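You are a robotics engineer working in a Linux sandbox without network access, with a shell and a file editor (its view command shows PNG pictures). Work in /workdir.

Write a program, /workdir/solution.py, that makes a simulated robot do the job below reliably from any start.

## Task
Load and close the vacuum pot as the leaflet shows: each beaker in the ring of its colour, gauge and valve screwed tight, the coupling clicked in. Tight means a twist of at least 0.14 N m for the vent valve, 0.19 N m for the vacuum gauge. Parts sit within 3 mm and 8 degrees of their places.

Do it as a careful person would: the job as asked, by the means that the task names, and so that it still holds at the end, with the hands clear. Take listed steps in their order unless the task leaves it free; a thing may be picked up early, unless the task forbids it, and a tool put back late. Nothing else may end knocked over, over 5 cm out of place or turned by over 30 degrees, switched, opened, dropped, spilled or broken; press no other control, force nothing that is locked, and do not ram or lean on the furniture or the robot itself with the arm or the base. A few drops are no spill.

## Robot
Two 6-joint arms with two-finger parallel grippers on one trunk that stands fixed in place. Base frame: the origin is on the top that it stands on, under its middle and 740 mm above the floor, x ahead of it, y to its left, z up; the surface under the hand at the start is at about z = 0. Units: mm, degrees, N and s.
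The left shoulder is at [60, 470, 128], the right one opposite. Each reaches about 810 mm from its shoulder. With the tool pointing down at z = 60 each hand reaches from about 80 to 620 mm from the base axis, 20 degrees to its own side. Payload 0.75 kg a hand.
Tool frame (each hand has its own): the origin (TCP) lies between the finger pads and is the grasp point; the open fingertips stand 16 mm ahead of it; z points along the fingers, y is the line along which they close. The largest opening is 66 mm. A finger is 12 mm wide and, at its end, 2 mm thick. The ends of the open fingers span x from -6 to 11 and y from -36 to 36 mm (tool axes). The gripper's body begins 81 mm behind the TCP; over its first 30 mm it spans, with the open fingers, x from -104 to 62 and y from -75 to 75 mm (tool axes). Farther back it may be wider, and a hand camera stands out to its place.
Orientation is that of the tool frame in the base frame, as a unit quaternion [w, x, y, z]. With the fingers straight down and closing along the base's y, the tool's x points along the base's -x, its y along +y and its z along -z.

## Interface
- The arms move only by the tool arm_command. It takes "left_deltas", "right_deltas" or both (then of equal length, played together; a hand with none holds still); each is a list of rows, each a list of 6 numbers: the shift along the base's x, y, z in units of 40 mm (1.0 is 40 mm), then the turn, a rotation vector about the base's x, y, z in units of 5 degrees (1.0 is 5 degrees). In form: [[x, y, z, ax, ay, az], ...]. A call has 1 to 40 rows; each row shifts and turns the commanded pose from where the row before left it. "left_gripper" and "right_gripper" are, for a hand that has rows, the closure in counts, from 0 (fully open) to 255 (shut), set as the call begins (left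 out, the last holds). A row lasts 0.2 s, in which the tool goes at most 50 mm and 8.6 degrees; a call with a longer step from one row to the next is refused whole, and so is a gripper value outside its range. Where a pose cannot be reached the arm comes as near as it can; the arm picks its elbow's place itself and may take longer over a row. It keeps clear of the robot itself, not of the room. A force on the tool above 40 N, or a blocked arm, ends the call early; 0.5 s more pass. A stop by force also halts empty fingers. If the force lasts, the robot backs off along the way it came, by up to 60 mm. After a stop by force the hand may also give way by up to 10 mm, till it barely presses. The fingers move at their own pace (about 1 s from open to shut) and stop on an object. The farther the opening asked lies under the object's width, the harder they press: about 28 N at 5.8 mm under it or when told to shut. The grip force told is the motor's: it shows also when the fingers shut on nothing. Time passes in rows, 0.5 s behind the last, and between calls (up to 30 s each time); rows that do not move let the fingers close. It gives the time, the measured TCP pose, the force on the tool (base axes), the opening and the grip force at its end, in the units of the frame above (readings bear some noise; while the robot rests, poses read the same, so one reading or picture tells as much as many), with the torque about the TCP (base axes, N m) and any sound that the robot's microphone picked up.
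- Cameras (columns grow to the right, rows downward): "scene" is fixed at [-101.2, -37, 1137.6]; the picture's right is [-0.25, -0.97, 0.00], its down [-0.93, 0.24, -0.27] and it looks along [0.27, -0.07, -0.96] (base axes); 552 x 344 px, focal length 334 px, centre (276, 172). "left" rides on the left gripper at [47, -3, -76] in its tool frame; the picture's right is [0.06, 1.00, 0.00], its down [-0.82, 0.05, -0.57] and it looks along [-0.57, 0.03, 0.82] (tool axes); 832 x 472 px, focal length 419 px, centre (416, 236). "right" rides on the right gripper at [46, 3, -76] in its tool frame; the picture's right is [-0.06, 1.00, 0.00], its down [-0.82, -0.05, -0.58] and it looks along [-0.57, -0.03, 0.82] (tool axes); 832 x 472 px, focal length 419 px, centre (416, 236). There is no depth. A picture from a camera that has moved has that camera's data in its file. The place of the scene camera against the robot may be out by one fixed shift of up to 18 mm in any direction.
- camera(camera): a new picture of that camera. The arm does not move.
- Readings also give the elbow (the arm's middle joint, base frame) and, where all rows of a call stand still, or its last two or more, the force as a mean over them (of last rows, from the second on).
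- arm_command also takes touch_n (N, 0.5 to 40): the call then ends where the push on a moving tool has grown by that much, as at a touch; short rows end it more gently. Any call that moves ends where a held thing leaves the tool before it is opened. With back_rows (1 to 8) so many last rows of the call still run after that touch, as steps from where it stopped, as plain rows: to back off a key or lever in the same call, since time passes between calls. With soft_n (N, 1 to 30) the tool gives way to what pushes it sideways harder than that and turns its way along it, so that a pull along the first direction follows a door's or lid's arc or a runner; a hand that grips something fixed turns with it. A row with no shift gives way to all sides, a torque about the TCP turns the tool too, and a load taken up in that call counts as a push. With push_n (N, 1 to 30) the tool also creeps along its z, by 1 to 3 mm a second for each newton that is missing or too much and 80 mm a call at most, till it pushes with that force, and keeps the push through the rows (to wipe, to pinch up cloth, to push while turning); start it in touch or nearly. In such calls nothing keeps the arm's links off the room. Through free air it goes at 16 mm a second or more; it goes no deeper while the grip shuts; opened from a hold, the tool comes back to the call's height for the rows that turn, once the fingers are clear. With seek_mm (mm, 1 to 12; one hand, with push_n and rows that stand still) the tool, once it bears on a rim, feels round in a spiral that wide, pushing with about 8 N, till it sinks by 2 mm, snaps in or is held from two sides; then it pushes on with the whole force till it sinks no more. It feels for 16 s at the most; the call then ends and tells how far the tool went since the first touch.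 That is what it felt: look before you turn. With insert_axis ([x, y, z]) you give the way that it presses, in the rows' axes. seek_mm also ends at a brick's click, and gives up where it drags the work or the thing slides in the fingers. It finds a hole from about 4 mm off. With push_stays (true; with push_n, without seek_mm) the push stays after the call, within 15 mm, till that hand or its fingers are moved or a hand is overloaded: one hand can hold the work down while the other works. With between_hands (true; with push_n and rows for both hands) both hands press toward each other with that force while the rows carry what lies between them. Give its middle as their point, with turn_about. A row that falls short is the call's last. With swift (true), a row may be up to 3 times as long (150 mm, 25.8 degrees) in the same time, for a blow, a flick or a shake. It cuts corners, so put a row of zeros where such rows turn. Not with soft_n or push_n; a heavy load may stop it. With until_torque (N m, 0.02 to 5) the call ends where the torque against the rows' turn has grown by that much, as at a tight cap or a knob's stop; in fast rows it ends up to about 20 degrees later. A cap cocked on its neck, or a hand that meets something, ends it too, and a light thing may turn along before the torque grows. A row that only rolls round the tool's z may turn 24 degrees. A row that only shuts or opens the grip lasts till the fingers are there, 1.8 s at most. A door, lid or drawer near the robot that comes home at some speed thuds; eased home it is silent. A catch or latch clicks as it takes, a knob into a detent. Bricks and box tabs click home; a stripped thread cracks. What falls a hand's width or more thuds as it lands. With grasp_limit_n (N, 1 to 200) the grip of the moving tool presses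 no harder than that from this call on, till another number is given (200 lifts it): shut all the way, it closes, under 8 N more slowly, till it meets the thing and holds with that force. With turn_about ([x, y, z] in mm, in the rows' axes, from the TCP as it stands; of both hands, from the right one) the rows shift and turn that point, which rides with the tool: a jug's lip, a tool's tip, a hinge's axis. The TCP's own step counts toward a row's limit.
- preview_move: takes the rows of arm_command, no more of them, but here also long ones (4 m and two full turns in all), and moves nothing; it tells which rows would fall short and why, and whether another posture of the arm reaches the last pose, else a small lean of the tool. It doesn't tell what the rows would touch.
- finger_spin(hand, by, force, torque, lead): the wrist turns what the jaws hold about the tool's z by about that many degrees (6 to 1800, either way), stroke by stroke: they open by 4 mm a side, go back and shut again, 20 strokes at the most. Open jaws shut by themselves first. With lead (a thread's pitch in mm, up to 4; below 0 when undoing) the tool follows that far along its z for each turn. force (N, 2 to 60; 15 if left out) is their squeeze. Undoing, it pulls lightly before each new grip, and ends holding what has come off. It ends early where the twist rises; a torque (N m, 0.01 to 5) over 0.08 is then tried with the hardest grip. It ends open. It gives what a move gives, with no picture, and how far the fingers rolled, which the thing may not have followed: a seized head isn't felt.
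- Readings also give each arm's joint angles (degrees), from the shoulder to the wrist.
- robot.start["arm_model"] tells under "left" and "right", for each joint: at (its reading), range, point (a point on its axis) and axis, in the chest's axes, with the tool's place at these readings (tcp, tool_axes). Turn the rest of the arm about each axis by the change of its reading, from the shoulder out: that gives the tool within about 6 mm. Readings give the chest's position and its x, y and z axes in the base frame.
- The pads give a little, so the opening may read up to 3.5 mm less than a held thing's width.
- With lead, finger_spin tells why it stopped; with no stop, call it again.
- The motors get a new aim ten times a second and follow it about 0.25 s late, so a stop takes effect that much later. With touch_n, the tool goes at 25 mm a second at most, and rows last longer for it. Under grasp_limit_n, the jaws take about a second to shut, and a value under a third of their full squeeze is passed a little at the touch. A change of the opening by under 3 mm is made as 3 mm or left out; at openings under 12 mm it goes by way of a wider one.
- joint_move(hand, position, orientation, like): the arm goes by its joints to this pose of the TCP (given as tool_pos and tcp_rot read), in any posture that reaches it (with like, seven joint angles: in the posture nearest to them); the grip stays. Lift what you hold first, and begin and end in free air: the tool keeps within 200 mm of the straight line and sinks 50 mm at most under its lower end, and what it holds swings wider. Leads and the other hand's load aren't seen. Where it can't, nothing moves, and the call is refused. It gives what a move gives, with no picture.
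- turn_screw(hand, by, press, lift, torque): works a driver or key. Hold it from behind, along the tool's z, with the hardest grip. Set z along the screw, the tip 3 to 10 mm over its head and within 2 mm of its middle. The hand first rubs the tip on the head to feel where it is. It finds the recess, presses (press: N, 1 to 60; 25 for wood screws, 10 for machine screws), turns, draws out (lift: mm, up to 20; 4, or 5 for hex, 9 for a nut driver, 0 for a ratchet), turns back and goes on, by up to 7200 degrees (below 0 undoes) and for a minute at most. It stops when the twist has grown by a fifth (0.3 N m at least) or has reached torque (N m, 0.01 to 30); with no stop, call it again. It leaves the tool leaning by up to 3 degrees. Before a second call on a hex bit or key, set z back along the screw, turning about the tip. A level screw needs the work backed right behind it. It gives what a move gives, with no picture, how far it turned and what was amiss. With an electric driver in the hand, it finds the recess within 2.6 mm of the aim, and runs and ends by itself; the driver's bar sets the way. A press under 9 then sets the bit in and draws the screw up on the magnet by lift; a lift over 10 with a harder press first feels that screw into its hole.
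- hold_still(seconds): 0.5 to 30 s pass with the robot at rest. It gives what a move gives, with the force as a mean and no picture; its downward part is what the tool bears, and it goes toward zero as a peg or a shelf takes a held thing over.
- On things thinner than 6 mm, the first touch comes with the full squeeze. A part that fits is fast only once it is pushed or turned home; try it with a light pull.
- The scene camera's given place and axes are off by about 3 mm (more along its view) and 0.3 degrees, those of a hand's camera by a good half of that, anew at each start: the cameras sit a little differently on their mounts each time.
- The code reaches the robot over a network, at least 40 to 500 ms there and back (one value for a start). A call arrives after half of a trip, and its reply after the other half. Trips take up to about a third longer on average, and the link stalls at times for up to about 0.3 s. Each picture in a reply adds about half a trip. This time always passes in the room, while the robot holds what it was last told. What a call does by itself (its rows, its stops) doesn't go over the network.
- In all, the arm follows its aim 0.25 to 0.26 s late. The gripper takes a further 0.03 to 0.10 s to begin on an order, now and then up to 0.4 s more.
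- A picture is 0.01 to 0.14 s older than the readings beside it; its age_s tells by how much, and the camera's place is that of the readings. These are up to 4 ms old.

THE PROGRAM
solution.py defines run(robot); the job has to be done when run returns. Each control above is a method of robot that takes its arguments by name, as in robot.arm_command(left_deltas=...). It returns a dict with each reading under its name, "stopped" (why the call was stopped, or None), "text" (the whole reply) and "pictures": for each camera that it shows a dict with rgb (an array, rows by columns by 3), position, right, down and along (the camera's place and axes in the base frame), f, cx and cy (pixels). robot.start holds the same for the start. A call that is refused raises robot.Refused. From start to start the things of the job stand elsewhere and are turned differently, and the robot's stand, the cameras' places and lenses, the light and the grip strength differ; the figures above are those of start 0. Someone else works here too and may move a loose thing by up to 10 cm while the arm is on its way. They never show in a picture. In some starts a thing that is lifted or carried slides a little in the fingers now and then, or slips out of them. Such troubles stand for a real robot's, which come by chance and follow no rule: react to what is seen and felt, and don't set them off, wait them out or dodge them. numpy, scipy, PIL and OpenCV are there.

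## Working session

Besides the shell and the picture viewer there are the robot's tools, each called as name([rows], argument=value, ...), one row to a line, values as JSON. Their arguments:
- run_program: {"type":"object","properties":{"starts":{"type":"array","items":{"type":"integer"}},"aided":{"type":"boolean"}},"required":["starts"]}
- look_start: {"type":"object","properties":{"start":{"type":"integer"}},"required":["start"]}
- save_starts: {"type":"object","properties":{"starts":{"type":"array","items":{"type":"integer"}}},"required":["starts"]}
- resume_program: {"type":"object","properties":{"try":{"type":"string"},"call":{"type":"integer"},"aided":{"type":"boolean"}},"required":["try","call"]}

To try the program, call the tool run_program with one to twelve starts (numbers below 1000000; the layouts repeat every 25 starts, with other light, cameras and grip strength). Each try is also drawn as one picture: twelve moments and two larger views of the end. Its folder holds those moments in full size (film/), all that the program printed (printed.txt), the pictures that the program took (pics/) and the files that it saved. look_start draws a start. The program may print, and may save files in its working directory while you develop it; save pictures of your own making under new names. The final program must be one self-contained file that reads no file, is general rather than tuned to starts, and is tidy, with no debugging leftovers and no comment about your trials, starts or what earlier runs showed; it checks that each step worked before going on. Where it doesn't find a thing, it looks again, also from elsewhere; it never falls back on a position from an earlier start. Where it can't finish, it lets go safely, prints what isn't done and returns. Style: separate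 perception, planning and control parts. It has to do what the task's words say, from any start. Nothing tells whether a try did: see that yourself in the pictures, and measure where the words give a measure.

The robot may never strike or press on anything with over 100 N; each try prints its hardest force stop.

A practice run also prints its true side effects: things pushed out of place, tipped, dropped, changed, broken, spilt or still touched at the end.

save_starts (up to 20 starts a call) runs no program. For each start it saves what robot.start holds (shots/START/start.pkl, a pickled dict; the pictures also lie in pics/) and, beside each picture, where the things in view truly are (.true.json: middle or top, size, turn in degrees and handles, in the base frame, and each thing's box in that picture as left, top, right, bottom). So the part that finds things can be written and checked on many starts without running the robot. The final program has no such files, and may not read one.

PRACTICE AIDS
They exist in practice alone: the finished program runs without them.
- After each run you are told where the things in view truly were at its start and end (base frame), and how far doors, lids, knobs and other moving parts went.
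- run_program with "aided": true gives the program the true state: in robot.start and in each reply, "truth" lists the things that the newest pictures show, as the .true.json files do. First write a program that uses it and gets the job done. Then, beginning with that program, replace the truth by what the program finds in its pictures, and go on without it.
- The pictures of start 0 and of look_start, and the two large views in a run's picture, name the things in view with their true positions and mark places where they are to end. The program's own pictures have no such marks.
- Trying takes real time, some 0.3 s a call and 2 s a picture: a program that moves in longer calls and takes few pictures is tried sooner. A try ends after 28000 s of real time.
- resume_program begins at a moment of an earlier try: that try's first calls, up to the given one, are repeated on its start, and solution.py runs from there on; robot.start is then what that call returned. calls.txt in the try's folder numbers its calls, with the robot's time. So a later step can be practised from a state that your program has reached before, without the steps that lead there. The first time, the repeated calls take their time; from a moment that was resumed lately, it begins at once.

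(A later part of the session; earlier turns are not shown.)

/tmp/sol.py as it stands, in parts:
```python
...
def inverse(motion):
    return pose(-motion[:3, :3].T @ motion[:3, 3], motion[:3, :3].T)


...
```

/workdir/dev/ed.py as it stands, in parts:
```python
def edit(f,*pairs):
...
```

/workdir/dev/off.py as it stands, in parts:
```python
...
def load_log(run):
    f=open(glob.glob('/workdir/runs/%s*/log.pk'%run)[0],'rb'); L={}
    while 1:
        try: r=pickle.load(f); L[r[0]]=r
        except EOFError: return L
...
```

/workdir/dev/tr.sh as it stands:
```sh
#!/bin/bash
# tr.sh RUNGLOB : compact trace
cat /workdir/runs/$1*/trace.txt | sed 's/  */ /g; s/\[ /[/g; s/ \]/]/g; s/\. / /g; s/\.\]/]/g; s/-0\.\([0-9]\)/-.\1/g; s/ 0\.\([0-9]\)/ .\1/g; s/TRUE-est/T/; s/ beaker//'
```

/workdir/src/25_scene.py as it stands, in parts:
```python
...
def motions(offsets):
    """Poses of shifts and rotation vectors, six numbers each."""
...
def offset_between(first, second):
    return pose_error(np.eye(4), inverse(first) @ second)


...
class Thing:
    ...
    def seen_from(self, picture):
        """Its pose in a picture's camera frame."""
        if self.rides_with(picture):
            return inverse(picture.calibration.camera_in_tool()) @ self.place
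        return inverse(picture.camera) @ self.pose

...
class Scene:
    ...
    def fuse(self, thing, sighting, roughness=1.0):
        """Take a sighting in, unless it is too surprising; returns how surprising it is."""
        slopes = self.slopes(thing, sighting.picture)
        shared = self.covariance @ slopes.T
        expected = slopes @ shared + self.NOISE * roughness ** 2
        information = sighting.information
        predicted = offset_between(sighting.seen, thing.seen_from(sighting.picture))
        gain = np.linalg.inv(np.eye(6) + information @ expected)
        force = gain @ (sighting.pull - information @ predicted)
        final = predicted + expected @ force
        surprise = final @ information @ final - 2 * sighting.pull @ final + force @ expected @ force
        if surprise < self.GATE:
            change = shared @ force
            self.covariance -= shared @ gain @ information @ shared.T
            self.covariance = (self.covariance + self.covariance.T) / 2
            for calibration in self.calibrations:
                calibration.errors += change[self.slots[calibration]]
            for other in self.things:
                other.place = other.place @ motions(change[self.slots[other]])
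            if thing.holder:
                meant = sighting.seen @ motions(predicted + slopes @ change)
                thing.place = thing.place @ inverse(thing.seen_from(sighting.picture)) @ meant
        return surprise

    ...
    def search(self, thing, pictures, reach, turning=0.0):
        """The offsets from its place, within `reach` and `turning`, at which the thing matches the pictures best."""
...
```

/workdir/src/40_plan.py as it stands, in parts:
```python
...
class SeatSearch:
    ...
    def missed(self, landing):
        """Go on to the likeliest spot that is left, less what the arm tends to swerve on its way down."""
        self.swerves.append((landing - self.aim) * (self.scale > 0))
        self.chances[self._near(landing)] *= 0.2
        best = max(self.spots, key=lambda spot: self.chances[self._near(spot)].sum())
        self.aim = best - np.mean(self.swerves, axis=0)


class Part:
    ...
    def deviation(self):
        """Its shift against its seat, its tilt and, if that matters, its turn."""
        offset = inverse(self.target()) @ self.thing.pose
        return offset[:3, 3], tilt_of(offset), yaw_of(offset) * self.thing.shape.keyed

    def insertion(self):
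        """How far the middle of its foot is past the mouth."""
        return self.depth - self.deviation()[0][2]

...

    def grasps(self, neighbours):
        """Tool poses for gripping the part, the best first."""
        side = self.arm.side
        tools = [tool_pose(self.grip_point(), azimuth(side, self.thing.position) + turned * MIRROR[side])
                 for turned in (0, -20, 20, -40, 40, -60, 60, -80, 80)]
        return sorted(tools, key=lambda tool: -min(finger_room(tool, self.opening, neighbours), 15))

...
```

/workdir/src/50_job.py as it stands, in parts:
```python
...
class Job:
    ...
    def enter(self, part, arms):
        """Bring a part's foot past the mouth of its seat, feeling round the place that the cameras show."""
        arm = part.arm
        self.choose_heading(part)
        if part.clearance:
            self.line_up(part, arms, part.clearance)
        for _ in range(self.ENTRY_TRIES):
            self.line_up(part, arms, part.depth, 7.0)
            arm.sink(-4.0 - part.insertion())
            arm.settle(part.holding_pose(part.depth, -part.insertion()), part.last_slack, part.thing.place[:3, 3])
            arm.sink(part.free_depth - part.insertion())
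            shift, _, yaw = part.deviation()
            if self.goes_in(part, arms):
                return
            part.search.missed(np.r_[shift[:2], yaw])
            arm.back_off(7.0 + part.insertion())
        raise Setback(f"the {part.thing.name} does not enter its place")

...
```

```bash
cd /workdir && dev/tr.sh 051_start125 | sed -n '/PICK carrier/,$p' | grep -v "move\|sink\|grip " | cut -c1-150 | head -120
```

```text
59 145 PICK carrier real 245 
65 153 obs carrier l #65 sup .88 n425 s4 [81 184.4 7.9] tilt .0 T [-1 1.6 .1] y-1 t0 z8
70 158 obs carrier l #70 sup .90 n412 s1 [81.2 184.5 7.9] tilt .0 T [-1.2 1.5 .1] y-1 t0 z8
72 162 settle l [81.8 184.1 98.6] h-93 f[1 -7 -4] tw0.05 w40.0 e [0.6 -.3 -.4 0 -0 -.5]
75 165 obs carrier l #75 sup .89 n372 s1 [81.2 184.7 7.9] tilt .0 T [-1.2 1.3 .1] y-1 t0 z8
76 167 settle l [81.3 184.3 53.4] h-93 f[-1 -3 -3] tw-.06 w40.0 e [0.1 -.4 -.6 0 .1 .1]
78 170 CHECKPOINT 78 enter carrier
78 170 ENTER carrier real 263 
78 170 LINE_UP carrier real 263 ((80.0,), array([0., 0., 0]))
84 179 obs carrier H l #82 sup .90 n217 s0 [193.1 -20.8 97.1] tilt .3 T [-3.2 .7 .4] y-1 t0 z97
84 179 obs carrier H r #84 sup .81 n675 s4 [193.3 -20.9 97.3] tilt .4 T [-3.4 .7 .2] y-1 t0 z97
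84 179 obs pot l #82 NONE [193.9 -18.4 -0] tilt .1 T [-3 1.4 0] y-1 t0 z0
84 179 obs pot r #84 sup .75 n297 s25 [194.2 -17.8 -.1] tilt .1 T [-3.3 .9 .1] y-1 t0 z0
88 183 obs carrier H l #87 sup .91 n218 s1 [194.7 -18.5 87.1] tilt .2 T [-3.7 1.6 -.6] y-1 t0 z87
88 183 obs carrier H r #88 sup .83 n675 s1 [194.7 -18.6 87.1] tilt .1 T [-3.7 1.6 -.6] y-1 t0 z87
88 183 obs pot l #87 NONE [194.3 -17.8 -.1] tilt .1 T [-3.3 .8 .1] y-1 t0 z0
88 183 obs pot r #88 sup .76 n285 s4 [194.5 -17.5 -.1] tilt .1 T [-3.5 .5 .1] y-1 t0 z0
90 187 settle l [194.4 -18.5 134.6] h-95 f[-3 10 -7] tw0.02 w14.8 e [-.3 -.2 1 .1 -0 -.1]
93 188 obs carrier H l #92 sup .89 n219 s0 [194.3 -19 89.1] tilt .0 T [-3.3 1 -.6] y-1 t0 z89
93 188 obs carrier H r #93 sup .84 n675 s3 [194.3 -19.1 89.1] tilt .1 T [-3.3 1 -.6] y-1 t0 z89
93 188 obs pot l #92 NONE [194.5 -17.5 -.1] tilt .1 T [-3.5 .5 .1] y-1 t0 z0
93 188 obs pot r #93 sup .77 n286 s5 [194.5 -17.1 -.1] tilt .1 T [-3.5 .1 .1] y-1 t0 z0
94 190 settle l [194.9 -17.8 134.4] h-95 f[3 -8 0] tw-.03 w14.8 e [0.4 0 .8 .2 -.2 -.1]
97 191 obs carrier H l #96 sup .89 n219 s0 [194.7 -17.1 89.3] tilt .4 T [-2.6 1.3 -.8] y-1 t0 z89
97 191 obs carrier H r #97 sup .83 n675 s4 [194.8 -17.2 89.2] tilt .3 T [-2.7 1.4 -.7] y-1 t0 z89
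97 191 obs pot l #96 NONE [194.5 -17 -.1] tilt .1 T [-3.5 0 .1] y-1 t0 z0
97 191 obs pot r #97 sup .75 n287 s2 [194.4 -16.8 -.1] tilt .1 T [-3.4 -.1 .1] y-1 t0 z0
97 191 LINE_UP carrier real 287 ((37.3, 7.0), array([0., 0., 0]))
101 196 obs carrier H l #100 sup .91 n219 s0 [196.3 -19.6 55.4] tilt 1.3 T [-3.1 .9 -1.4] y-1 t1 z54
101 196 obs carrier H r #101 sup .92 n604 s4 [196.3 -19.6 55.4] tilt 1.2 T [-3.1 1 -1.4] y-1 t1 z54
101 196 obs pot l #100 sup .87 n112 s9 [194 -17.9 -.1] tilt .1 T [-3 .9 .1] y-1 t0 z0
101 196 obs pot r #101 sup .71 n341 s19 [194.4 -17.9 -.1] tilt .1 T [-3.4 1 .1] y-1 t0 z0
106 203 settle l [195 -18.7 97.3] h-95 f[1 -4 -3] tw0.00 w14.8 e [-.1 .1 -.7 0 .4 .1]
109 204 obs carrier H l #108 sup .90 n219 s0 [194.7 -19.4 51.9] tilt .7 T [-2.8 1 -1.4] y0 t1 z51
109 204 obs carrier H r #109 sup .89 n602 s2 [194.6 -19.4 52] tilt .7 T [-2.7 1 -1.5] y0 t1 z51
109 204 obs pot l #108 sup .72 n106 s7 [194.8 -18.6 -.1] tilt .1 T [-3.8 1.6 .1] y-1 t0 z0
109 204 obs pot r #109 sup .77 n341 s3 [194.8 -18.6 -.1] tilt .1 T [-3.8 1.7 .1] y-1 t0 z0
113 209 settle l [195.3 -19.6 94.3] h-95 f[-3 13 -2] tw0.03 w14.8 e [0.1 -.4 0 -.2 .1 .1]
130 225 obs carrier H l #129 NONE [193.3 -21 40.6] tilt .5 T [-2.4 1.2 -5.1] y-1 t4 z35
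130 225 obs carrier H r #130 sup .53 n478 s121 [193.3 -21 40.6] tilt .5 T [-2.4 1.2 -5.1] y-1 t4 z35
130 225 obs carrier H l #129 sup .88 n225 s51 [193.3 -21 40.6] tilt .5 T [-2.4 1.2 -5.1] y-1 t4 z35
130 225 obs carrier H r #130 sup .90 n442 s45 [193.3 -21 40.6] tilt .5 T [-2.4 1.2 -5.1] y-1 t4 z35
130 225 obs carrier H l #129 sup .88 n224 s7 [195.7 -20.3 41.2] tilt 3.9 T [-2.5 1.3 -5.6] y-1 t4 z35
130 225 obs carrier H r #130 sup .86 n489 s1 [195.7 -20.4 41.2] tilt 3.9 T [-2.5 1.3 -5.6] y-1 t4 z35
134 234 back_off [11.3] l [194.1 -22.6 93.6] h-95 f[2 -7 -6] tw-.04 w14.8
134 234 LINE_UP carrier real 331 ((37.3, 7.0), array([0 , 0 , -.6]))
138 236 obs carrier H l #137 NONE [195.3 -20.6 50.6] tilt .7 T [-4.2 1.2 -5.1] y-0 t3 z46
138 236 obs carrier H r #138 sup .67 n600 s181 [195.3 -20.6 50.6] tilt .7 T [-4.2 1.2 -5.1] y-0 t3 z46
138 236 obs carrier H l #137 sup .92 n211 s31 [195.3 -20.6 50.6] tilt .7 T [-4.2 1.2 -5.1] y-0 t3 z46
138 236 obs carrier H r #138 sup .90 n591 s35 [195.3 -20.6 50.6] tilt .7 T [-4.2 1.2 -5.1] y-0 t3 z46
138 236 obs carrier H l #137 sup .91 n211 s4 [193.4 -19.2 50.7] tilt 2.9 T [-3.9 1.2 -5.1] y-0 t3 z46
138 236 obs carrier H r #138 sup .89 n594 s2 [193.4 -19.3 50.7] tilt 3.0 T [-4 1.2 -5.1] y-0 t3 z46
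138 236 obs pot l #137 sup .66 n103 s3 [194.9 -18.9 -.1] tilt .1 T [-3.9 1.9 .1] y-1 t0 z0
138 236 obs pot r #138 sup .76 n340 s3 [195 -18.9 -.1] tilt .1 T [-4 1.9 .1] y-1 t0 z0
144 247 settle l [195.6 -19.7 97.1] h-96 f[-2 8 -0] tw0.03 w14.8 e [0 -.2 -.3 .4 -0 -.2]
147 248 obs carrier H l #146 sup .91 n215 s0 [195.4 -20.4 51.9] tilt .4 T [-3.2 1.3 -.4] y-0 t0 z52
147 248 obs carrier H r #147 sup .91 n602 s1 [195.4 -20.5 51.9] tilt .4 T [-3.2 1.3 -.4] y-0 t0 z52
147 248 obs pot l #146 sup .88 n107 s12 [194.3 -18.3 -.1] tilt .1 T [-3.3 1.3 .1] y-1 t0 z0
147 248 obs pot r #147 sup .77 n340 s14 [194.6 -18.4 -.1] tilt .1 T [-3.6 1.4 .1] y-1 t0 z0
148 250 settle l [195.3 -19.1 97] h-96 f[-1 5 -4] tw-.02 w14.8 e [0.1 -.1 -.5 .6 .1 -.2]
151 252 obs carrier H l #150 sup .91 n215 s0 [194.9 -20 52] tilt .2 T [-2.8 .9 -.5] y-0 t0 z52
151 252 obs carrier H r #151 sup .92 n602 s1 [194.8 -20.1 52] tilt .2 T [-2.8 1 -.5] y-0 t0 z52
151 252 obs pot l #150 sup .70 n107 s6 [194.7 -18.8 -.1] tilt .1 T [-3.8 1.8 .1] y-1 t0 z0
151 252 obs pot r #151 sup .77 n341 s4 [194.8 -18.8 -.1] tilt .1 T [-3.9 1.8 .1] y-1 t0 z0
160 263 settle l [195.1 -19.2 93.5] h-95 f[6 -20 -1] tw0.02 w14.8 e [-.1 0 .3 .6 -.1 .1]
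173 274 obs carrier H l #172 sup .88 n215 s40 [194.1 -21 44.1] tilt .3 T [-3 1.2 -1.1] y-0 t1 z43
173 274 obs carrier H r #173 sup .86 n519 s29 [194.2 -21 44.1] tilt .5 T [-3 1.2 -1.1] y-1 t1 z43
176 279 back_off [8.4] l [194.3 -21.8 96.6] h-96 f[5 -15 -2] tw-.01 w14.8
176 279 LINE_UP carrier real 381 ((37.3, 7.0), array([0 , 0 , 1.6]))
179 280 obs carrier H l #178 sup .78 n193 s82 [194.6 -23.1 51.6] tilt 1.1 T [-3.2 1.6 -3.1] y1 t2 z48
179 280 obs carrier H r #179 sup .85 n599 s134 [194.6 -23.1 51.6] tilt 1.1 T [-3.2 1.6 -3.1] y1 t2 z48
179 280 obs carrier H l #178 sup .91 n209 s4 [194.4 -20.9 51.8] tilt 2.3 T [-3.1 1.2 -3.3] y0 t2 z48
179 280 obs carrier H r #179 sup .86 n603 s3 [194.3 -21 51.6] tilt 2.3 T [-3.1 1.3 -3] y0 t2 z48
179 280 obs pot l #178 sup .68 n105 s14 [193.7 -18.9 -.1] tilt .1 T [-2.8 1.9 .1] y-1 t0 z0
179 280 obs pot r #179 sup .70 n340 s31 [193.7 -18.9 -.1] tilt .1 T [-2.8 1.9 .1] y-1 t0 z0
195 302 settle l [193.1 -18.8 96.9] h-94 f[1 -2 2] tw0.00 w14.8 e [-.3 -.2 -.6 -.1 -1.2 -.1]
198 303 obs carrier H l #197 sup .89 n214 s1 [193.5 -20.5 51.7] tilt 1.3 T [-2.7 1 -2.7] y-0 t2 z49
198 303 obs carrier H r #198 sup .87 n600 s1 [193.5 -20.5 51.7] tilt .0 T [-2.7 1 -2.7] y-1 t2 z49
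198 303 obs pot l #197 sup .89 n101 s5 [194.1 -18.5 -.1] tilt .1 T [-3.1 1.5 .1] y-1 t0 z0
198 303 obs pot r #198 sup .78 n340 s18 [194.4 -18.5 -.1] tilt .1 T [-3.4 1.5 .1] y-1 t0 z0
210 319 settle l [194.6 -18.5 97] h-94 f[-1 6 1] tw0.03 w14.8 e [0.1 -.4 -.6 -.3 -.5 .2]
213 320 obs carrier H l #212 sup .91 n212 s1 [194.9 -20.7 52.1] tilt .0 T [-3.5 1.1 -2.6] y-1 t1 z50
213 320 obs carrier H r #213 sup .90 n597 s3 [194.9 -20.7 52] tilt .0 T [-3.5 1.1 -2.6] y-1 t1 z50
213 320 obs pot l #212 sup .88 n104 s6 [194.3 -18.2 -.1] tilt .1 T [-3.3 1.2 .1] y-1 t0 z0
213 320 obs pot r #213 sup .77 n341 s11 [194.5 -18.3 -.1] tilt .1 T [-3.5 1.3 .1] y-1 t0 z0
214 323 settle l [194.3 -18.6 97.2] h-94 f[4 -10 -3] tw0.04 w14.8 e [-.5 -.3 -1.4 -.1 -.4 -0]
217 324 obs carrier H l #216 sup .90 n212 s4 [195 -21 52.1] tilt .0 T [-3.5 1.3 -2] y-1 t1 z50
217 324 obs carrier H r #217 sup .89 n597 s104 [195 -21 52.1] tilt .0 T [-3.5 1.3 -2] y-1 t1 z50
217 324 obs pot l #216 sup .86 n103 s3 [194.4 -18.3 -.1] tilt .1 T [-3.4 1.3 .1] y-1 t0 z0
217 324 obs pot r #217 sup .76 n341 s10 [194.6 -18.5 -.1] tilt .0 T [-3.6 1.5 .1] y-1 t0 z0
219 328 settle l [194.6 -18.2 100] h-94 f[2 -9 -5] tw0.02 w14.8 e [-.3 .3 -.9 -.3 -.6 -.1]
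222 329 obs carrier H l #221 sup .83 n212 s21 [195.1 -20.9 54.3] tilt .0 T [-2.5 1.2 -2] y-1 t2 z53
222 329 obs carrier H r #222 sup .88 n595 s732 [195.1 -20.9 54.3] tilt .0 T [-2.5 1.2 -2] y-1 t2 z53
222 329 obs pot l #221 sup .72 n111 s10 [194.7 -18.8 -.1] tilt .0 T [-3.7 1.8 .1] y-1 t0 z0
222 329 obs pot r #222 sup .78 n341 s3 [194.8 -18.9 -.1] tilt .0 T [-3.8 1.9 .1] y-1 t0 z0
230 340 settle l [195.2 -19.9 107.3] h-94 f[-6 19 -3] tw-.02 w15.1 e [-.4 .2 -.4 .2 -.4 -.1]
233 341 obs carrier H l #232 NONE [195.2 -22.2 61.7] tilt .0 T [-2.7 1.7 -1.9] y0 t1 z61
233 341 obs carrier H r #233 sup .88 n597 s823 [195.2 -22.2 61.7] tilt .0 T [-2.7 1.7 -1.9] y0 t1 z61
233 341 obs carrier H l #232 sup .92 n189 s11 [195.2 -23 57.9] tilt .0 T [-2.4 3.6 -.6] y-1 t1 z61
233 341 obs carrier H r #233 NONE [195.2 -23 57.9] tilt .0 T [-2.4 3.6 -.6] y-1 t1 z61
233 341 obs pot l #232 sup .84 n118 s8 [194.4 -18.5 -.1] tilt .0 T [-3.4 1.5 .1] y-1 t0 z0
233 341 obs pot r #233 sup .76 n342 s6 [194.6 -18.5 -.1] tilt .0 T [-3.6 1.5 .1] y-1 t0 z0
249 363 settle l [197.8 -20.2 131.7] h-95 f[5 -13 -2] tw-.06 w15.1 e [0.2 -1.2 -.4 -.3 .3 .1]
269 384 settle l [197.8 -19 148.2] h-95 f[4 -11 -3] tw-.02 w15.1 e [0.5 -.2 .9 -.1 0 -0]
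302 418 back_off [-14.1] l [196 -19.9 116.3] h-95 f[2 -8 1] tw-.05 w15.1
302 418 LINE_UP carrier real 530 ((37.3, 7.0), array([0 , 0 , .5]))
306 421 obs carrier H l #305 NONE [197.6 -24.2 81.3] tilt .0 T [-2.5 2.9 -7.1] y-0 t4 z79
306 421 obs carrier H r #306 NONE [197.6 -24.2 81.3] tilt .0 T [-2.5 2.9 -7.1] y-0 t4 z79
306 421 obs carrier H l #305 NONE [197.6 -24.2 81.3] tilt .0 T [-2.5 2.9 -7.1] y-0 t4 z79
306 421 obs carrier H r #306 NONE [197.6 -24.2 81.3] tilt .0 T [-2.5 2.9 -7.1] y-0 t4 z79
306 421 obs carrier H l #305 sup .74 n213 s5 [198.2 -31 71.8] tilt .0 T [-.8 8.3 -7.7] y-2 t4 z79
306 421 obs carrier H r #306 NONE [198.2 -31 71.8] tilt .0 T [-.8 8.3 -7.7] y-2 t4 z79
306 421 obs pot l #305 NONE [194.6 -18.5 -.1] tilt .0 T [-3.6 1.5 .1] y-1 t0 z0
306 421 obs pot r #306 sup .59 n360 s6 [194.3 -18.2 -.1] tilt .0 T [-3.3 1.2 .1] y-1 t0 z0
313 434 settle l [196.6 .3 212.9] h-95 f[0 -0 -8] tw-.05 w15.1 e [-.2 .5 -.3 0 .4 .1]
316 435 obs carrier H l #315 NONE [195 -4.4 148.5] tilt .0 T [-.9 9.3 -3] y-2 t3 z159
316 435 obs carrier H r #316 NONE [195 -4.4 148.5] tilt .0 T [-.9 9.3 -3] y-2 t3 z159
316 435 obs carrier H l #315 NONE [195 -4.4 148.5] tilt .0 T [-.9 9.3 -3] y-2 t3 z159
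316 435 obs carrier H r #316 NONE [195 -4.4 148.5] tilt .0 T [-.9 9.3 -3] y-2 t3 z159
316 435 obs carrier H l #315 NONE [195 -4.4 148.5] tilt .0 T [-.9 9.3 -3] y-2 t3 z159
```

```bash
cd /workdir && cat dev/j.py; python dev/j.py 051_start125 109 131; python dev/j.py 051_start125 151 174
```

```text
import sys; sys.argv,A=sys.argv[:1],sys.argv[1:]
exec(open('/workdir/dev/lag.py').read().split("if __name__")[0])
F=lambda v:' '.join(('%5.2f'%x).replace('0.',' .').replace('- .',' -.') if abs(x)>=0.045 else '    .' for x in v)
for r in rows([A[0]]):
    if any(int(a)<=r['n']<=int(b) for a,b in zip(A[1::2],A[2::2])): print(r['n'],r['nm'].ljust(6),F(r['ask'][:5]),'|',F(r['dq'][:5]),'|',F(r['dx']),'|',F(r['b']))
110 sink       .   .96     .     .     . |     .  -.09   .11  -.15     . |   .54   .55   .23 |   .05   .09  -.11     .  -.18
111 sink       .  1.19  -.11   .16     . |     .   .09  -.06     .     . |  -.32  -.30  -.48 |   .05   .09  -.11     .  -.18
112 sink       .  1.25     .   .14     . |     .   .06  -.06     .  -.12 |   .09  -.65  -.22 |   .05   .09  -.11     .  -.18
113 sink       .  1.34     .   .15   .13 |     .   .28     .     .  -.06 |     .   .12 -2.62 |   .05   .09  -.11     .  -.18
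114 sink       .   .96     .     .     . |     .   .15  -.12     .   .17 |     .   .18  -.77 |   .05   .09  -.11     .  -.18
115 sink       .   .95   .11     .  -.18 |     .   .12  -.24     .   .14 |   .31  -.47   .21 |   .05   .09  -.11     .  -.18
116 sink       .   .98   .36     .  -.31 |     .   .05     .     .  -.10 |   .09  -.42  -.32 |   .05   .09  -.11     .  -.18
117 sink       .  1.08   .38     .  -.21 |     .     .     .     .     . |  -.09     .  -.18 |   .05   .09  -.11     .  -.18
118 sink       .  1.21   .37     .  -.20 |     .   .05   .34  -.05  -.39 |  -.13   .16 -2.16 |   .05   .09  -.11     .  -.18
119 sink       .  1.31     .   .08   .19 |     .   .05  -.07     .   .07 |   .05     .     . |   .05   .09  -.11     .  -.18
120 sink       .  1.41   .10   .10   .11 |     .     .     .  -.06     . |     .  -.07  -.08 |   .05   .09  -.11     .  -.18
121 sink    -.06  1.55   .11   .16   .13 |   .05     .   .07     .  -.11 |  -.36  -.17  -.40 |   .05   .09  -.11     .  -.18
122 sink    -.11  1.69     .   .18   .24 |   .05   .14     .     .   .09 |  -.48   .17 -1.12 |   .05   .09  -.11     .  -.18
123 sink    -.16  1.69   .06   .20   .15 |   .05   .12     .  -.09     . |  -.11     .  -.89 |   .05   .09  -.11     .  -.18
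124 sink    -.21  1.72   .10   .29   .10 |     .     .     .     .     . |     .  -.22  -.18 |   .05   .09  -.11     .  -.18
125 sink    -.21  1.83   .13   .28   .13 |   .09   .10     .  -.11  -.08 |  -.41  -.17 -1.09 |   .05   .09  -.11     .  -.18
126 sink    -.30  1.87   .10   .39   .21 |     .   .08     .     .     . |  -.20  -.08  -.62 |   .05   .09  -.11     .  -.18
127 sink    -.32  1.94   .12   .37   .20 |     .   .41  -.52   .18   .46 |  -.33  -.57  -.99 |   .05   .09  -.11     .  -.18
128 relax      .     .     .     .     . |     .     .  -.08   .05     . |   .07  -.23   .38 |   .05   .09  -.11     .  -.18
131 relax      .     .     .     .     . |     .  -.10  -.05     .   .07 |   .39     .  1.18 |   .05   .09  -.11     .  -.18
152 sink       .   .95     .     .     . |     .  -.07   .10  -.09  -.17 |   .32  -.11   .16 |     .     .     .     .  -.34
153 sink       .  1.17  -.10   .09   .17 |     .     .     .   .10  -.09 |  -.30  -.31  -.29 |     .     .     .     .  -.34
154 sink       .  1.29  -.12     .   .27 |     .     .   .13     .  -.14 |  -.08   .09  -.86 |     .     .     .     .  -.34
155 sink       .  1.42  -.25     .   .41 |     .   .08   .07     .  -.06 |  -.14   .11 -1.04 |     .     .     .     .  -.34
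156 sink       .  1.49  -.31     .   .47 |     .   .19     .     .     . |     .   .16 -1.70 |     .     .     .     .  -.34
157 nudge      .  1.30  -.32  -.31   .38 |     .   .16     .     .     . |  -.10   .26 -1.45 |     .     .     .     .  -.34
158 nudge      .  1.13  -.33  -.31     . |     .   .32  -.43  -.14   .26 |   .52  -.74  -.66 |     .     .     .     .  -.34
159 nudge      .  -.93     .     .   .53 |     .     .     .     .     . |  -.10   .06     . |     .     .   .11     .  -.39
160 nudge      . -1.37     .     .   .51 |     .  -.33   .10  -.08   .21 |  -.14   .96  2.38 |     .     .   .11     .  -.39
161 sink       .   .95     .     .     . |     .   .06   .33  -.05  -.38 |  -.11   .22 -2.18 |     .     .   .11     .  -.38
162 sink       .  1.04  -.33   .05   .38 |   .13     .     .  -.07     . |  -.86  -.25     . |     .     .   .11     .  -.38
163 sink    -.15  1.20  -.34   .12   .39 |     .     .     .     .     . |  -.10  -.16  -.09 |     .     .   .11     .  -.38
164 sink    -.17  1.32  -.32   .12   .41 |     .     .   .20     .  -.29 |     .  -.11  -.91 |     .     .   .11     .  -.38
165 sink    -.17  1.48  -.52   .13   .71 |     .     .     .   .11     . |     .   .10  -.11 |     .     .   .11     .  -.38
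166 sink    -.13  1.62  -.54     .   .69 |     .     .     .     .     . |   .10  -.11  -.05 |     .     .   .11     .  -.38
167 sink    -.12  1.74  -.50     .   .69 |     .   .19  -.33     .   .47 |     .   .24     . |     .     .   .11     .  -.38
168 sink    -.13  1.70  -.17   .05   .21 |     .     .  -.05     .   .05 |     .     .     . |     .     .   .11     .  -.38
169 sink    -.12  1.82  -.12     .   .16 |     .     .     .     .     . |   .09  -.07  -.09 |     .     .   .11     .  -.38
170 sink    -.12  1.95  -.11     .   .17 |     .   .08     .     .  -.18 |     .  -.55  -.71 |     .     .   .11     .  -.38
171 relax      .     .     .     .     . |     .     .     .     .  -.22 |   .09  -.72  -.16 |     .     .   .11     .  -.38
174 relax      .     .     .     .     . |     .  -.11   .14     .  -.05 |     .   .43   .24 |     .     .   .11     .  -.38
```

```bash
cd /workdir && export OMP_NUM_THREADS=1 OPENBLAS_NUM_THREADS=1 && cat > /tmp/t.py <<'E'
exec(open('/workdir/dev/off.py').read())
L=load_log('051_start125')
for n in sorted(L):
    if 80<n<240 and L[n][1]=='left':
        R=L[n][4]['things'][1][0][:3,:3]; print(n,'%.1e'%np.abs(R.T@R-np.eye(3)).max(),end='; ')
E
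python /tmp/t.py; cat dev/ed.py dev/build.py
```

```text
82 1.6e-15; 87 1.2e-14; 92 1.0e-13; 96 9.0e-13; 100 8.1e-12; 108 7.3e-11; 129 6.5e-10; 137 5.9e-09; 146 5.3e-08; 150 4.8e-07; 172 4.3e-06; 178 1.3e-05; 197 1.2e-04; 212 1.0e-03; 216 9.5e-03; 221 2.9e-02; 232 8.8e-02; def edit(f,*pairs):
    f='/workdir/'+f; s=open(f).read()
    for a,b in zip(pairs[::2],pairs[1::2]):
        if isinstance(a,tuple):
            i=s.index(a[0]); j=s.index(a[1],i+1) if a[1] else len(s); s=s[:i]+b+s[j:]
        else:
            assert s.count(a)==1,(s.count(a),a); s=s.replace(a,b)
    open(f,'w').write(s)
import sys,glob,pickle,zlib,base64
src=''.join(open(f).read() for f in sorted(glob.glob('/workdir/src/*.py')))
if sys.argv[1]=='dev':
    res=None; stop=0
    if len(sys.argv)>2:
        st=pickle.load(open(glob.glob('/workdir/runs/%s*/state_%s.pkl'%(sys.argv[2],sys.argv[3]))[0],'rb')); st['n']=int(sys.argv[3]); res=base64.b64encode(zlib.compress(pickle.dumps(st))).decode()
        stop=int(sys.argv[4]) if len(sys.argv)>4 else 0
    src+=open('/workdir/dev/wrap.py').read()+'RESUME=%r\nSTOP=%d\nLIMIT=%s\n'%(res,stop,__import__('os').environ.get('LIMIT',1800))
if __import__('os').environ.get('EXP'): src+=open('/workdir/dev/'+__import__('os').environ['EXP']).read()
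compile(src,'s','exec'); open('/workdir/solution.py','w').write(src)
```

```bash
cd /workdir && cp -r src /tmp/src_3 && cat > /tmp/e.py <<'E'
exec(open('/workdir/dev/ed.py').read())
edit('src/25_scene.py',"thing.place = thing.place @ inverse(thing.seen_from(sighting.picture)) @ meant","thing.place = thing.place @ motions(offset_between(thing.seen_from(sighting.picture), meant))")
edit('src/40_plan.py','''    def insertion(self):
''','''    def landing(self):
        """Where it has come down, in the terms of its seat search."""
        shift, _, yaw = self.deviation()
        return np.r_[shift[:2], yaw]

    def insertion(self):
''','''    def grasps(self, neighbours):
        """The post is gripped''','''    def landing(self):
        """Only the notch is narrow, and a shift moves that as a turn does."""
        _, shift, yaw = super().landing()
        return np.array([0, 0, yaw + np.degrees(shift / self.foot_radius)])

    def grasps(self, neighbours):
        """The post is gripped''')
edit('src/50_job.py','''            shift, _, yaw = part.deviation()
''','''            landing = part.landing()
''','part.search.missed(np.r_[shift[:2], yaw])','part.search.missed(landing)')
E
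python /tmp/e.py
for r in 051_start127 051_start128; do dev/tr.sh $r | grep -B12 -A12 "fell short" | cut -c1-140; echo; done
```

```text
978 1076 PLACED vent valve [0.5 .2 0] .0 .0
978 1076 CHECKPOINT 978 fit hose coupling
978 1076 PICK hose coupling real 1349 
980 1078 grip [66] r [184.3 29.1 179.6] h-14 f[-2 -5 -4] tw-.01 w65.8
981 1080 move r [183.4 28.8 196.4] h-14 f[-7 -22 -9] tw-.08 w65.8 e [-1 -.3 1.4]
982 1085 move r [27.3 -326.1 195.8] h96 f[-0 8 2] tw-.06 w65.8 e [-.5 -.8 .8]
983 1086 move r [28.3 -325.7 144.7] h96 f[1 2 6] tw-.02 w65.8 e [0.6 -.3 1.2]
985 1087 obs hose coupling r #985 sup .65 n101 s1 [31.8 -343.1 11] tilt .0 T [0.2 3.1 -0] y0 t0 z11
986 1089 grip [32] r [28.6 -327 145.4] h96 f[0 0 -3] tw-.02 w31.7
988 1090 move r [31.4 -340.5 89.1] h96 f[-1 1 7] tw0.05 w31.7 e [0.2 -.3 .6]
990 1091 obs hose coupling r #990 sup .94 n105 s1 [32 -343.2 11] tilt .0 T [0 3.2 -0] y0 t0 z11
990 1091 settle r [31.5 -341.1 89.3] h96 f[-1 -3 -2] tw-.07 w31.7 e [0.2 -.8 .8 -.8 0 -0]
991 1092 SETBACK the right arm fell short
992 1093 RECOVER hose coupling real 1361 
994 1095 back_off [12] r [31.4 -337.9 98.9] h95 f[-2 6 -4] tw-.06 w31.7
994 1095 PICK hose coupling real 1362 
996 1097 grip [66] r [30.9 -338 98.9] h95 f[0 2 2] tw-.02 w65.8
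997 1098 move r [27.8 -327.2 142.3] h96 f[2 -8 -5] tw-.03 w65.8 e [-.3 -1.5 -1.3]
999 1099 obs hose coupling r #999 sup .64 n101 s1 [32 -343.3 11] tilt .0 T [0 3.3 -0] y0 t0 z11
1000 1100 grip [32] r [27.6 -327.2 142.2] h96 f[1 0 -0] tw-.05 w31.7
1004 1102 move r [30.4 -338.2 87.4] h95 f[2 0 6] tw0.04 w31.7 e [-.4 .3 -1.1]
1006 1102 obs hose coupling r #1006 sup .93 n105 s2 [32.1 -343.3 11] tilt .0 T [-.1 3.3 -0] y0 t0 z11
1006 1102 settle r [30.3 -338.4 86.9] h95 f[2 -3 -1] tw0.03 w31.7 e [-.8 0 -1.6 -.4 -.1 -0]
1007 1105 move r [31.4 -339.2 43.4] h96 f[-1 3 6] tw0.03 w31.7 e [0.4 -.7 -.2]
1009 1106 obs hose coupling r #1009 sup .89 n100 s3 [32 -343.4 11.1] tilt .0 T [-0 3.4 -.1] y0 t0 z11

866 1312 PLACED vent valve [-1 .1 0] .0 .0
866 1312 CHECKPOINT 866 fit hose coupling
866 1312 PICK hose coupling real 1483 
868 1316 grip [66] r [221.3 44.9 175] h-0 f[-5 -14 -8] tw0.00 w66.0
869 1317 move r [219.5 40.9 196.2] h-0 f[-6 -18 -7] tw-.03 w66.0 e [-.7 -.2 1.2]
870 1323 move r [35.5 -326.5 194.8] h93 f[1 8 3] tw-.01 w66.0 e [1.2 -1.6 -.2]
871 1324 move r [33.6 -325.5 143.1] h93 f[1 1 5] tw0.02 w66.0 e [-.6 -.6 -.4]
873 1326 obs hose coupling r #873 sup .85 n103 s3 [37.5 -343 11] tilt .0 T [-2.5 1.9 -0] y0 t0 z11
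874 1328 grip [32] r [33.4 -326.6 143.5] h93 f[-1 -1 -2] tw-.01 w32.0
876 1330 move r [37.6 -341.5 89.4] h93 f[-2 -0 5] tw-.06 w32.0 e [0.6 -1.5 .9]
878 1331 obs hose coupling r #878 sup .90 n106 s-1 [37.4 -342.9 11] tilt .0 T [-2.4 1.8 -0] y0 t0 z11
879 1333 settle r [37.2 -341 89.3] h93 f[0 3 -3] tw0.02 w32.0 e [0.3 -1.1 .8 -.6 -.1 -0]
880 1335 SETBACK the right arm fell short
881 1336 RECOVER hose coupling real 1496 
883 1339 back_off [12] r [36.6 -337.4 70.5] h93 f[1 4 -6] tw-.04 w32.0
883 1339 PICK hose coupling real 1497 
885 1341 grip [66] r [36.9 -338 70.8] h93 f[0 4 -1] tw-.04 w66.0
886 1343 move r [35.1 -326.5 143.1] h93 f[1 -6 -4] tw0.02 w66.0 e [0.8 -1.4 -.4]
888 1344 obs hose coupling r #888 sup .83 n103 s3 [37.4 -343.2 11] tilt .0 T [-2.4 2.2 -0] y0 t0 z11
889 1347 grip [32] r [35.1 -326.7 143.3] h93 f[0 4 1] tw-.03 w32.0
892 1350 move r [36.7 -340.9 90.1] h93 f[-1 0 6] tw0.02 w32.0 e [0 -1.7 1.5]
894 1351 obs hose coupling r #894 sup .90 n106 s3 [37.4 -342.9 11] tilt .1 T [-2.4 1.9 -0] y0 t0 z11
896 1354 settle r [36.8 -340.1 89.2] h93 f[0 -5 1] tw-.02 w32.0 e [0.1 -1.1 .7 -.4 .1 -.1]
897 1357 move r [36.5 -340 42.3] h93 f[2 -0 5] tw0.05 w32.0 e [-.1 -1 -1.3]
899 1358 obs hose coupling r #899 sup .87 n101 s1 [37.2 -342.9 11] tilt .1 T [-2.2 1.8 -0] y0 t0 z11
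```

```bash
cd /workdir && ls runs | tail -50 | tr '\n' ' '; echo; for d in runs/04[3-9]* runs/05*; do grep -H -i "reply.*\(left the\|thud\|lost\|slip\|slid\|gone\)" $d/trace.txt 2>/dev/null | cut -c1-230; done
```

```text
030_start0 031_start101 031_start102 031_start103 031_start104 031_start105 031_start106 031_start107 031_start108 031_start109 031_start110 031_start111 031_start112 032_start101 033_start101 033_start102 034_start113 035_start113 036_start113 037_start113 038_start113 039_start113 040_start113 041_start113 042_start113 043_start114 043_start115 043_start116 043_start117 044_start118 044_start119 044_start120 044_start121 045_start118 046_start118 047_start118 048_start119 048_start120 048_start122 048_start123 048_start124 048_start125 049_start125 050_start125 051_start125 051_start126 051_start127 051_start128 051_start129 051_start130 
runs/044_start120/trace.txt:336 519    reply arm_command ['stopped in row 7 (right hand): the held thing left the tool; the commanded pose is now the measured one'] stopped in row 7 (right hand): the held thing left the tool; the 
runs/044_start120/trace.txt:441 677    reply arm_command ['stopped in row 5 (left hand): the held thing left the tool; the commanded pose is now the measured one'] stopped in row 5 (left hand): the held thing left the tool; the co
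runs/044_start120/trace.txt:967 1389    reply arm_command ['stopped in row 12 (right hand): the held thing left the tool; the commanded pose is now the measured one'] stopped in row 12 (right hand): the held thing left the tool; t
runs/048_start123/trace.txt:708 728    reply arm_command ['stopped in row 7 (right hand): the held thing left the tool; the commanded pose is now the measured one'] stopped in row 7 (right hand): the held thing left the tool; the 
runs/048_start125/trace.txt:260 380    reply arm_command ['stopped in row 5 (right hand): the held thing left the tool; the commanded pose is now the measured one'] stopped in row 5 (right hand): the held thing left the tool; the 
```

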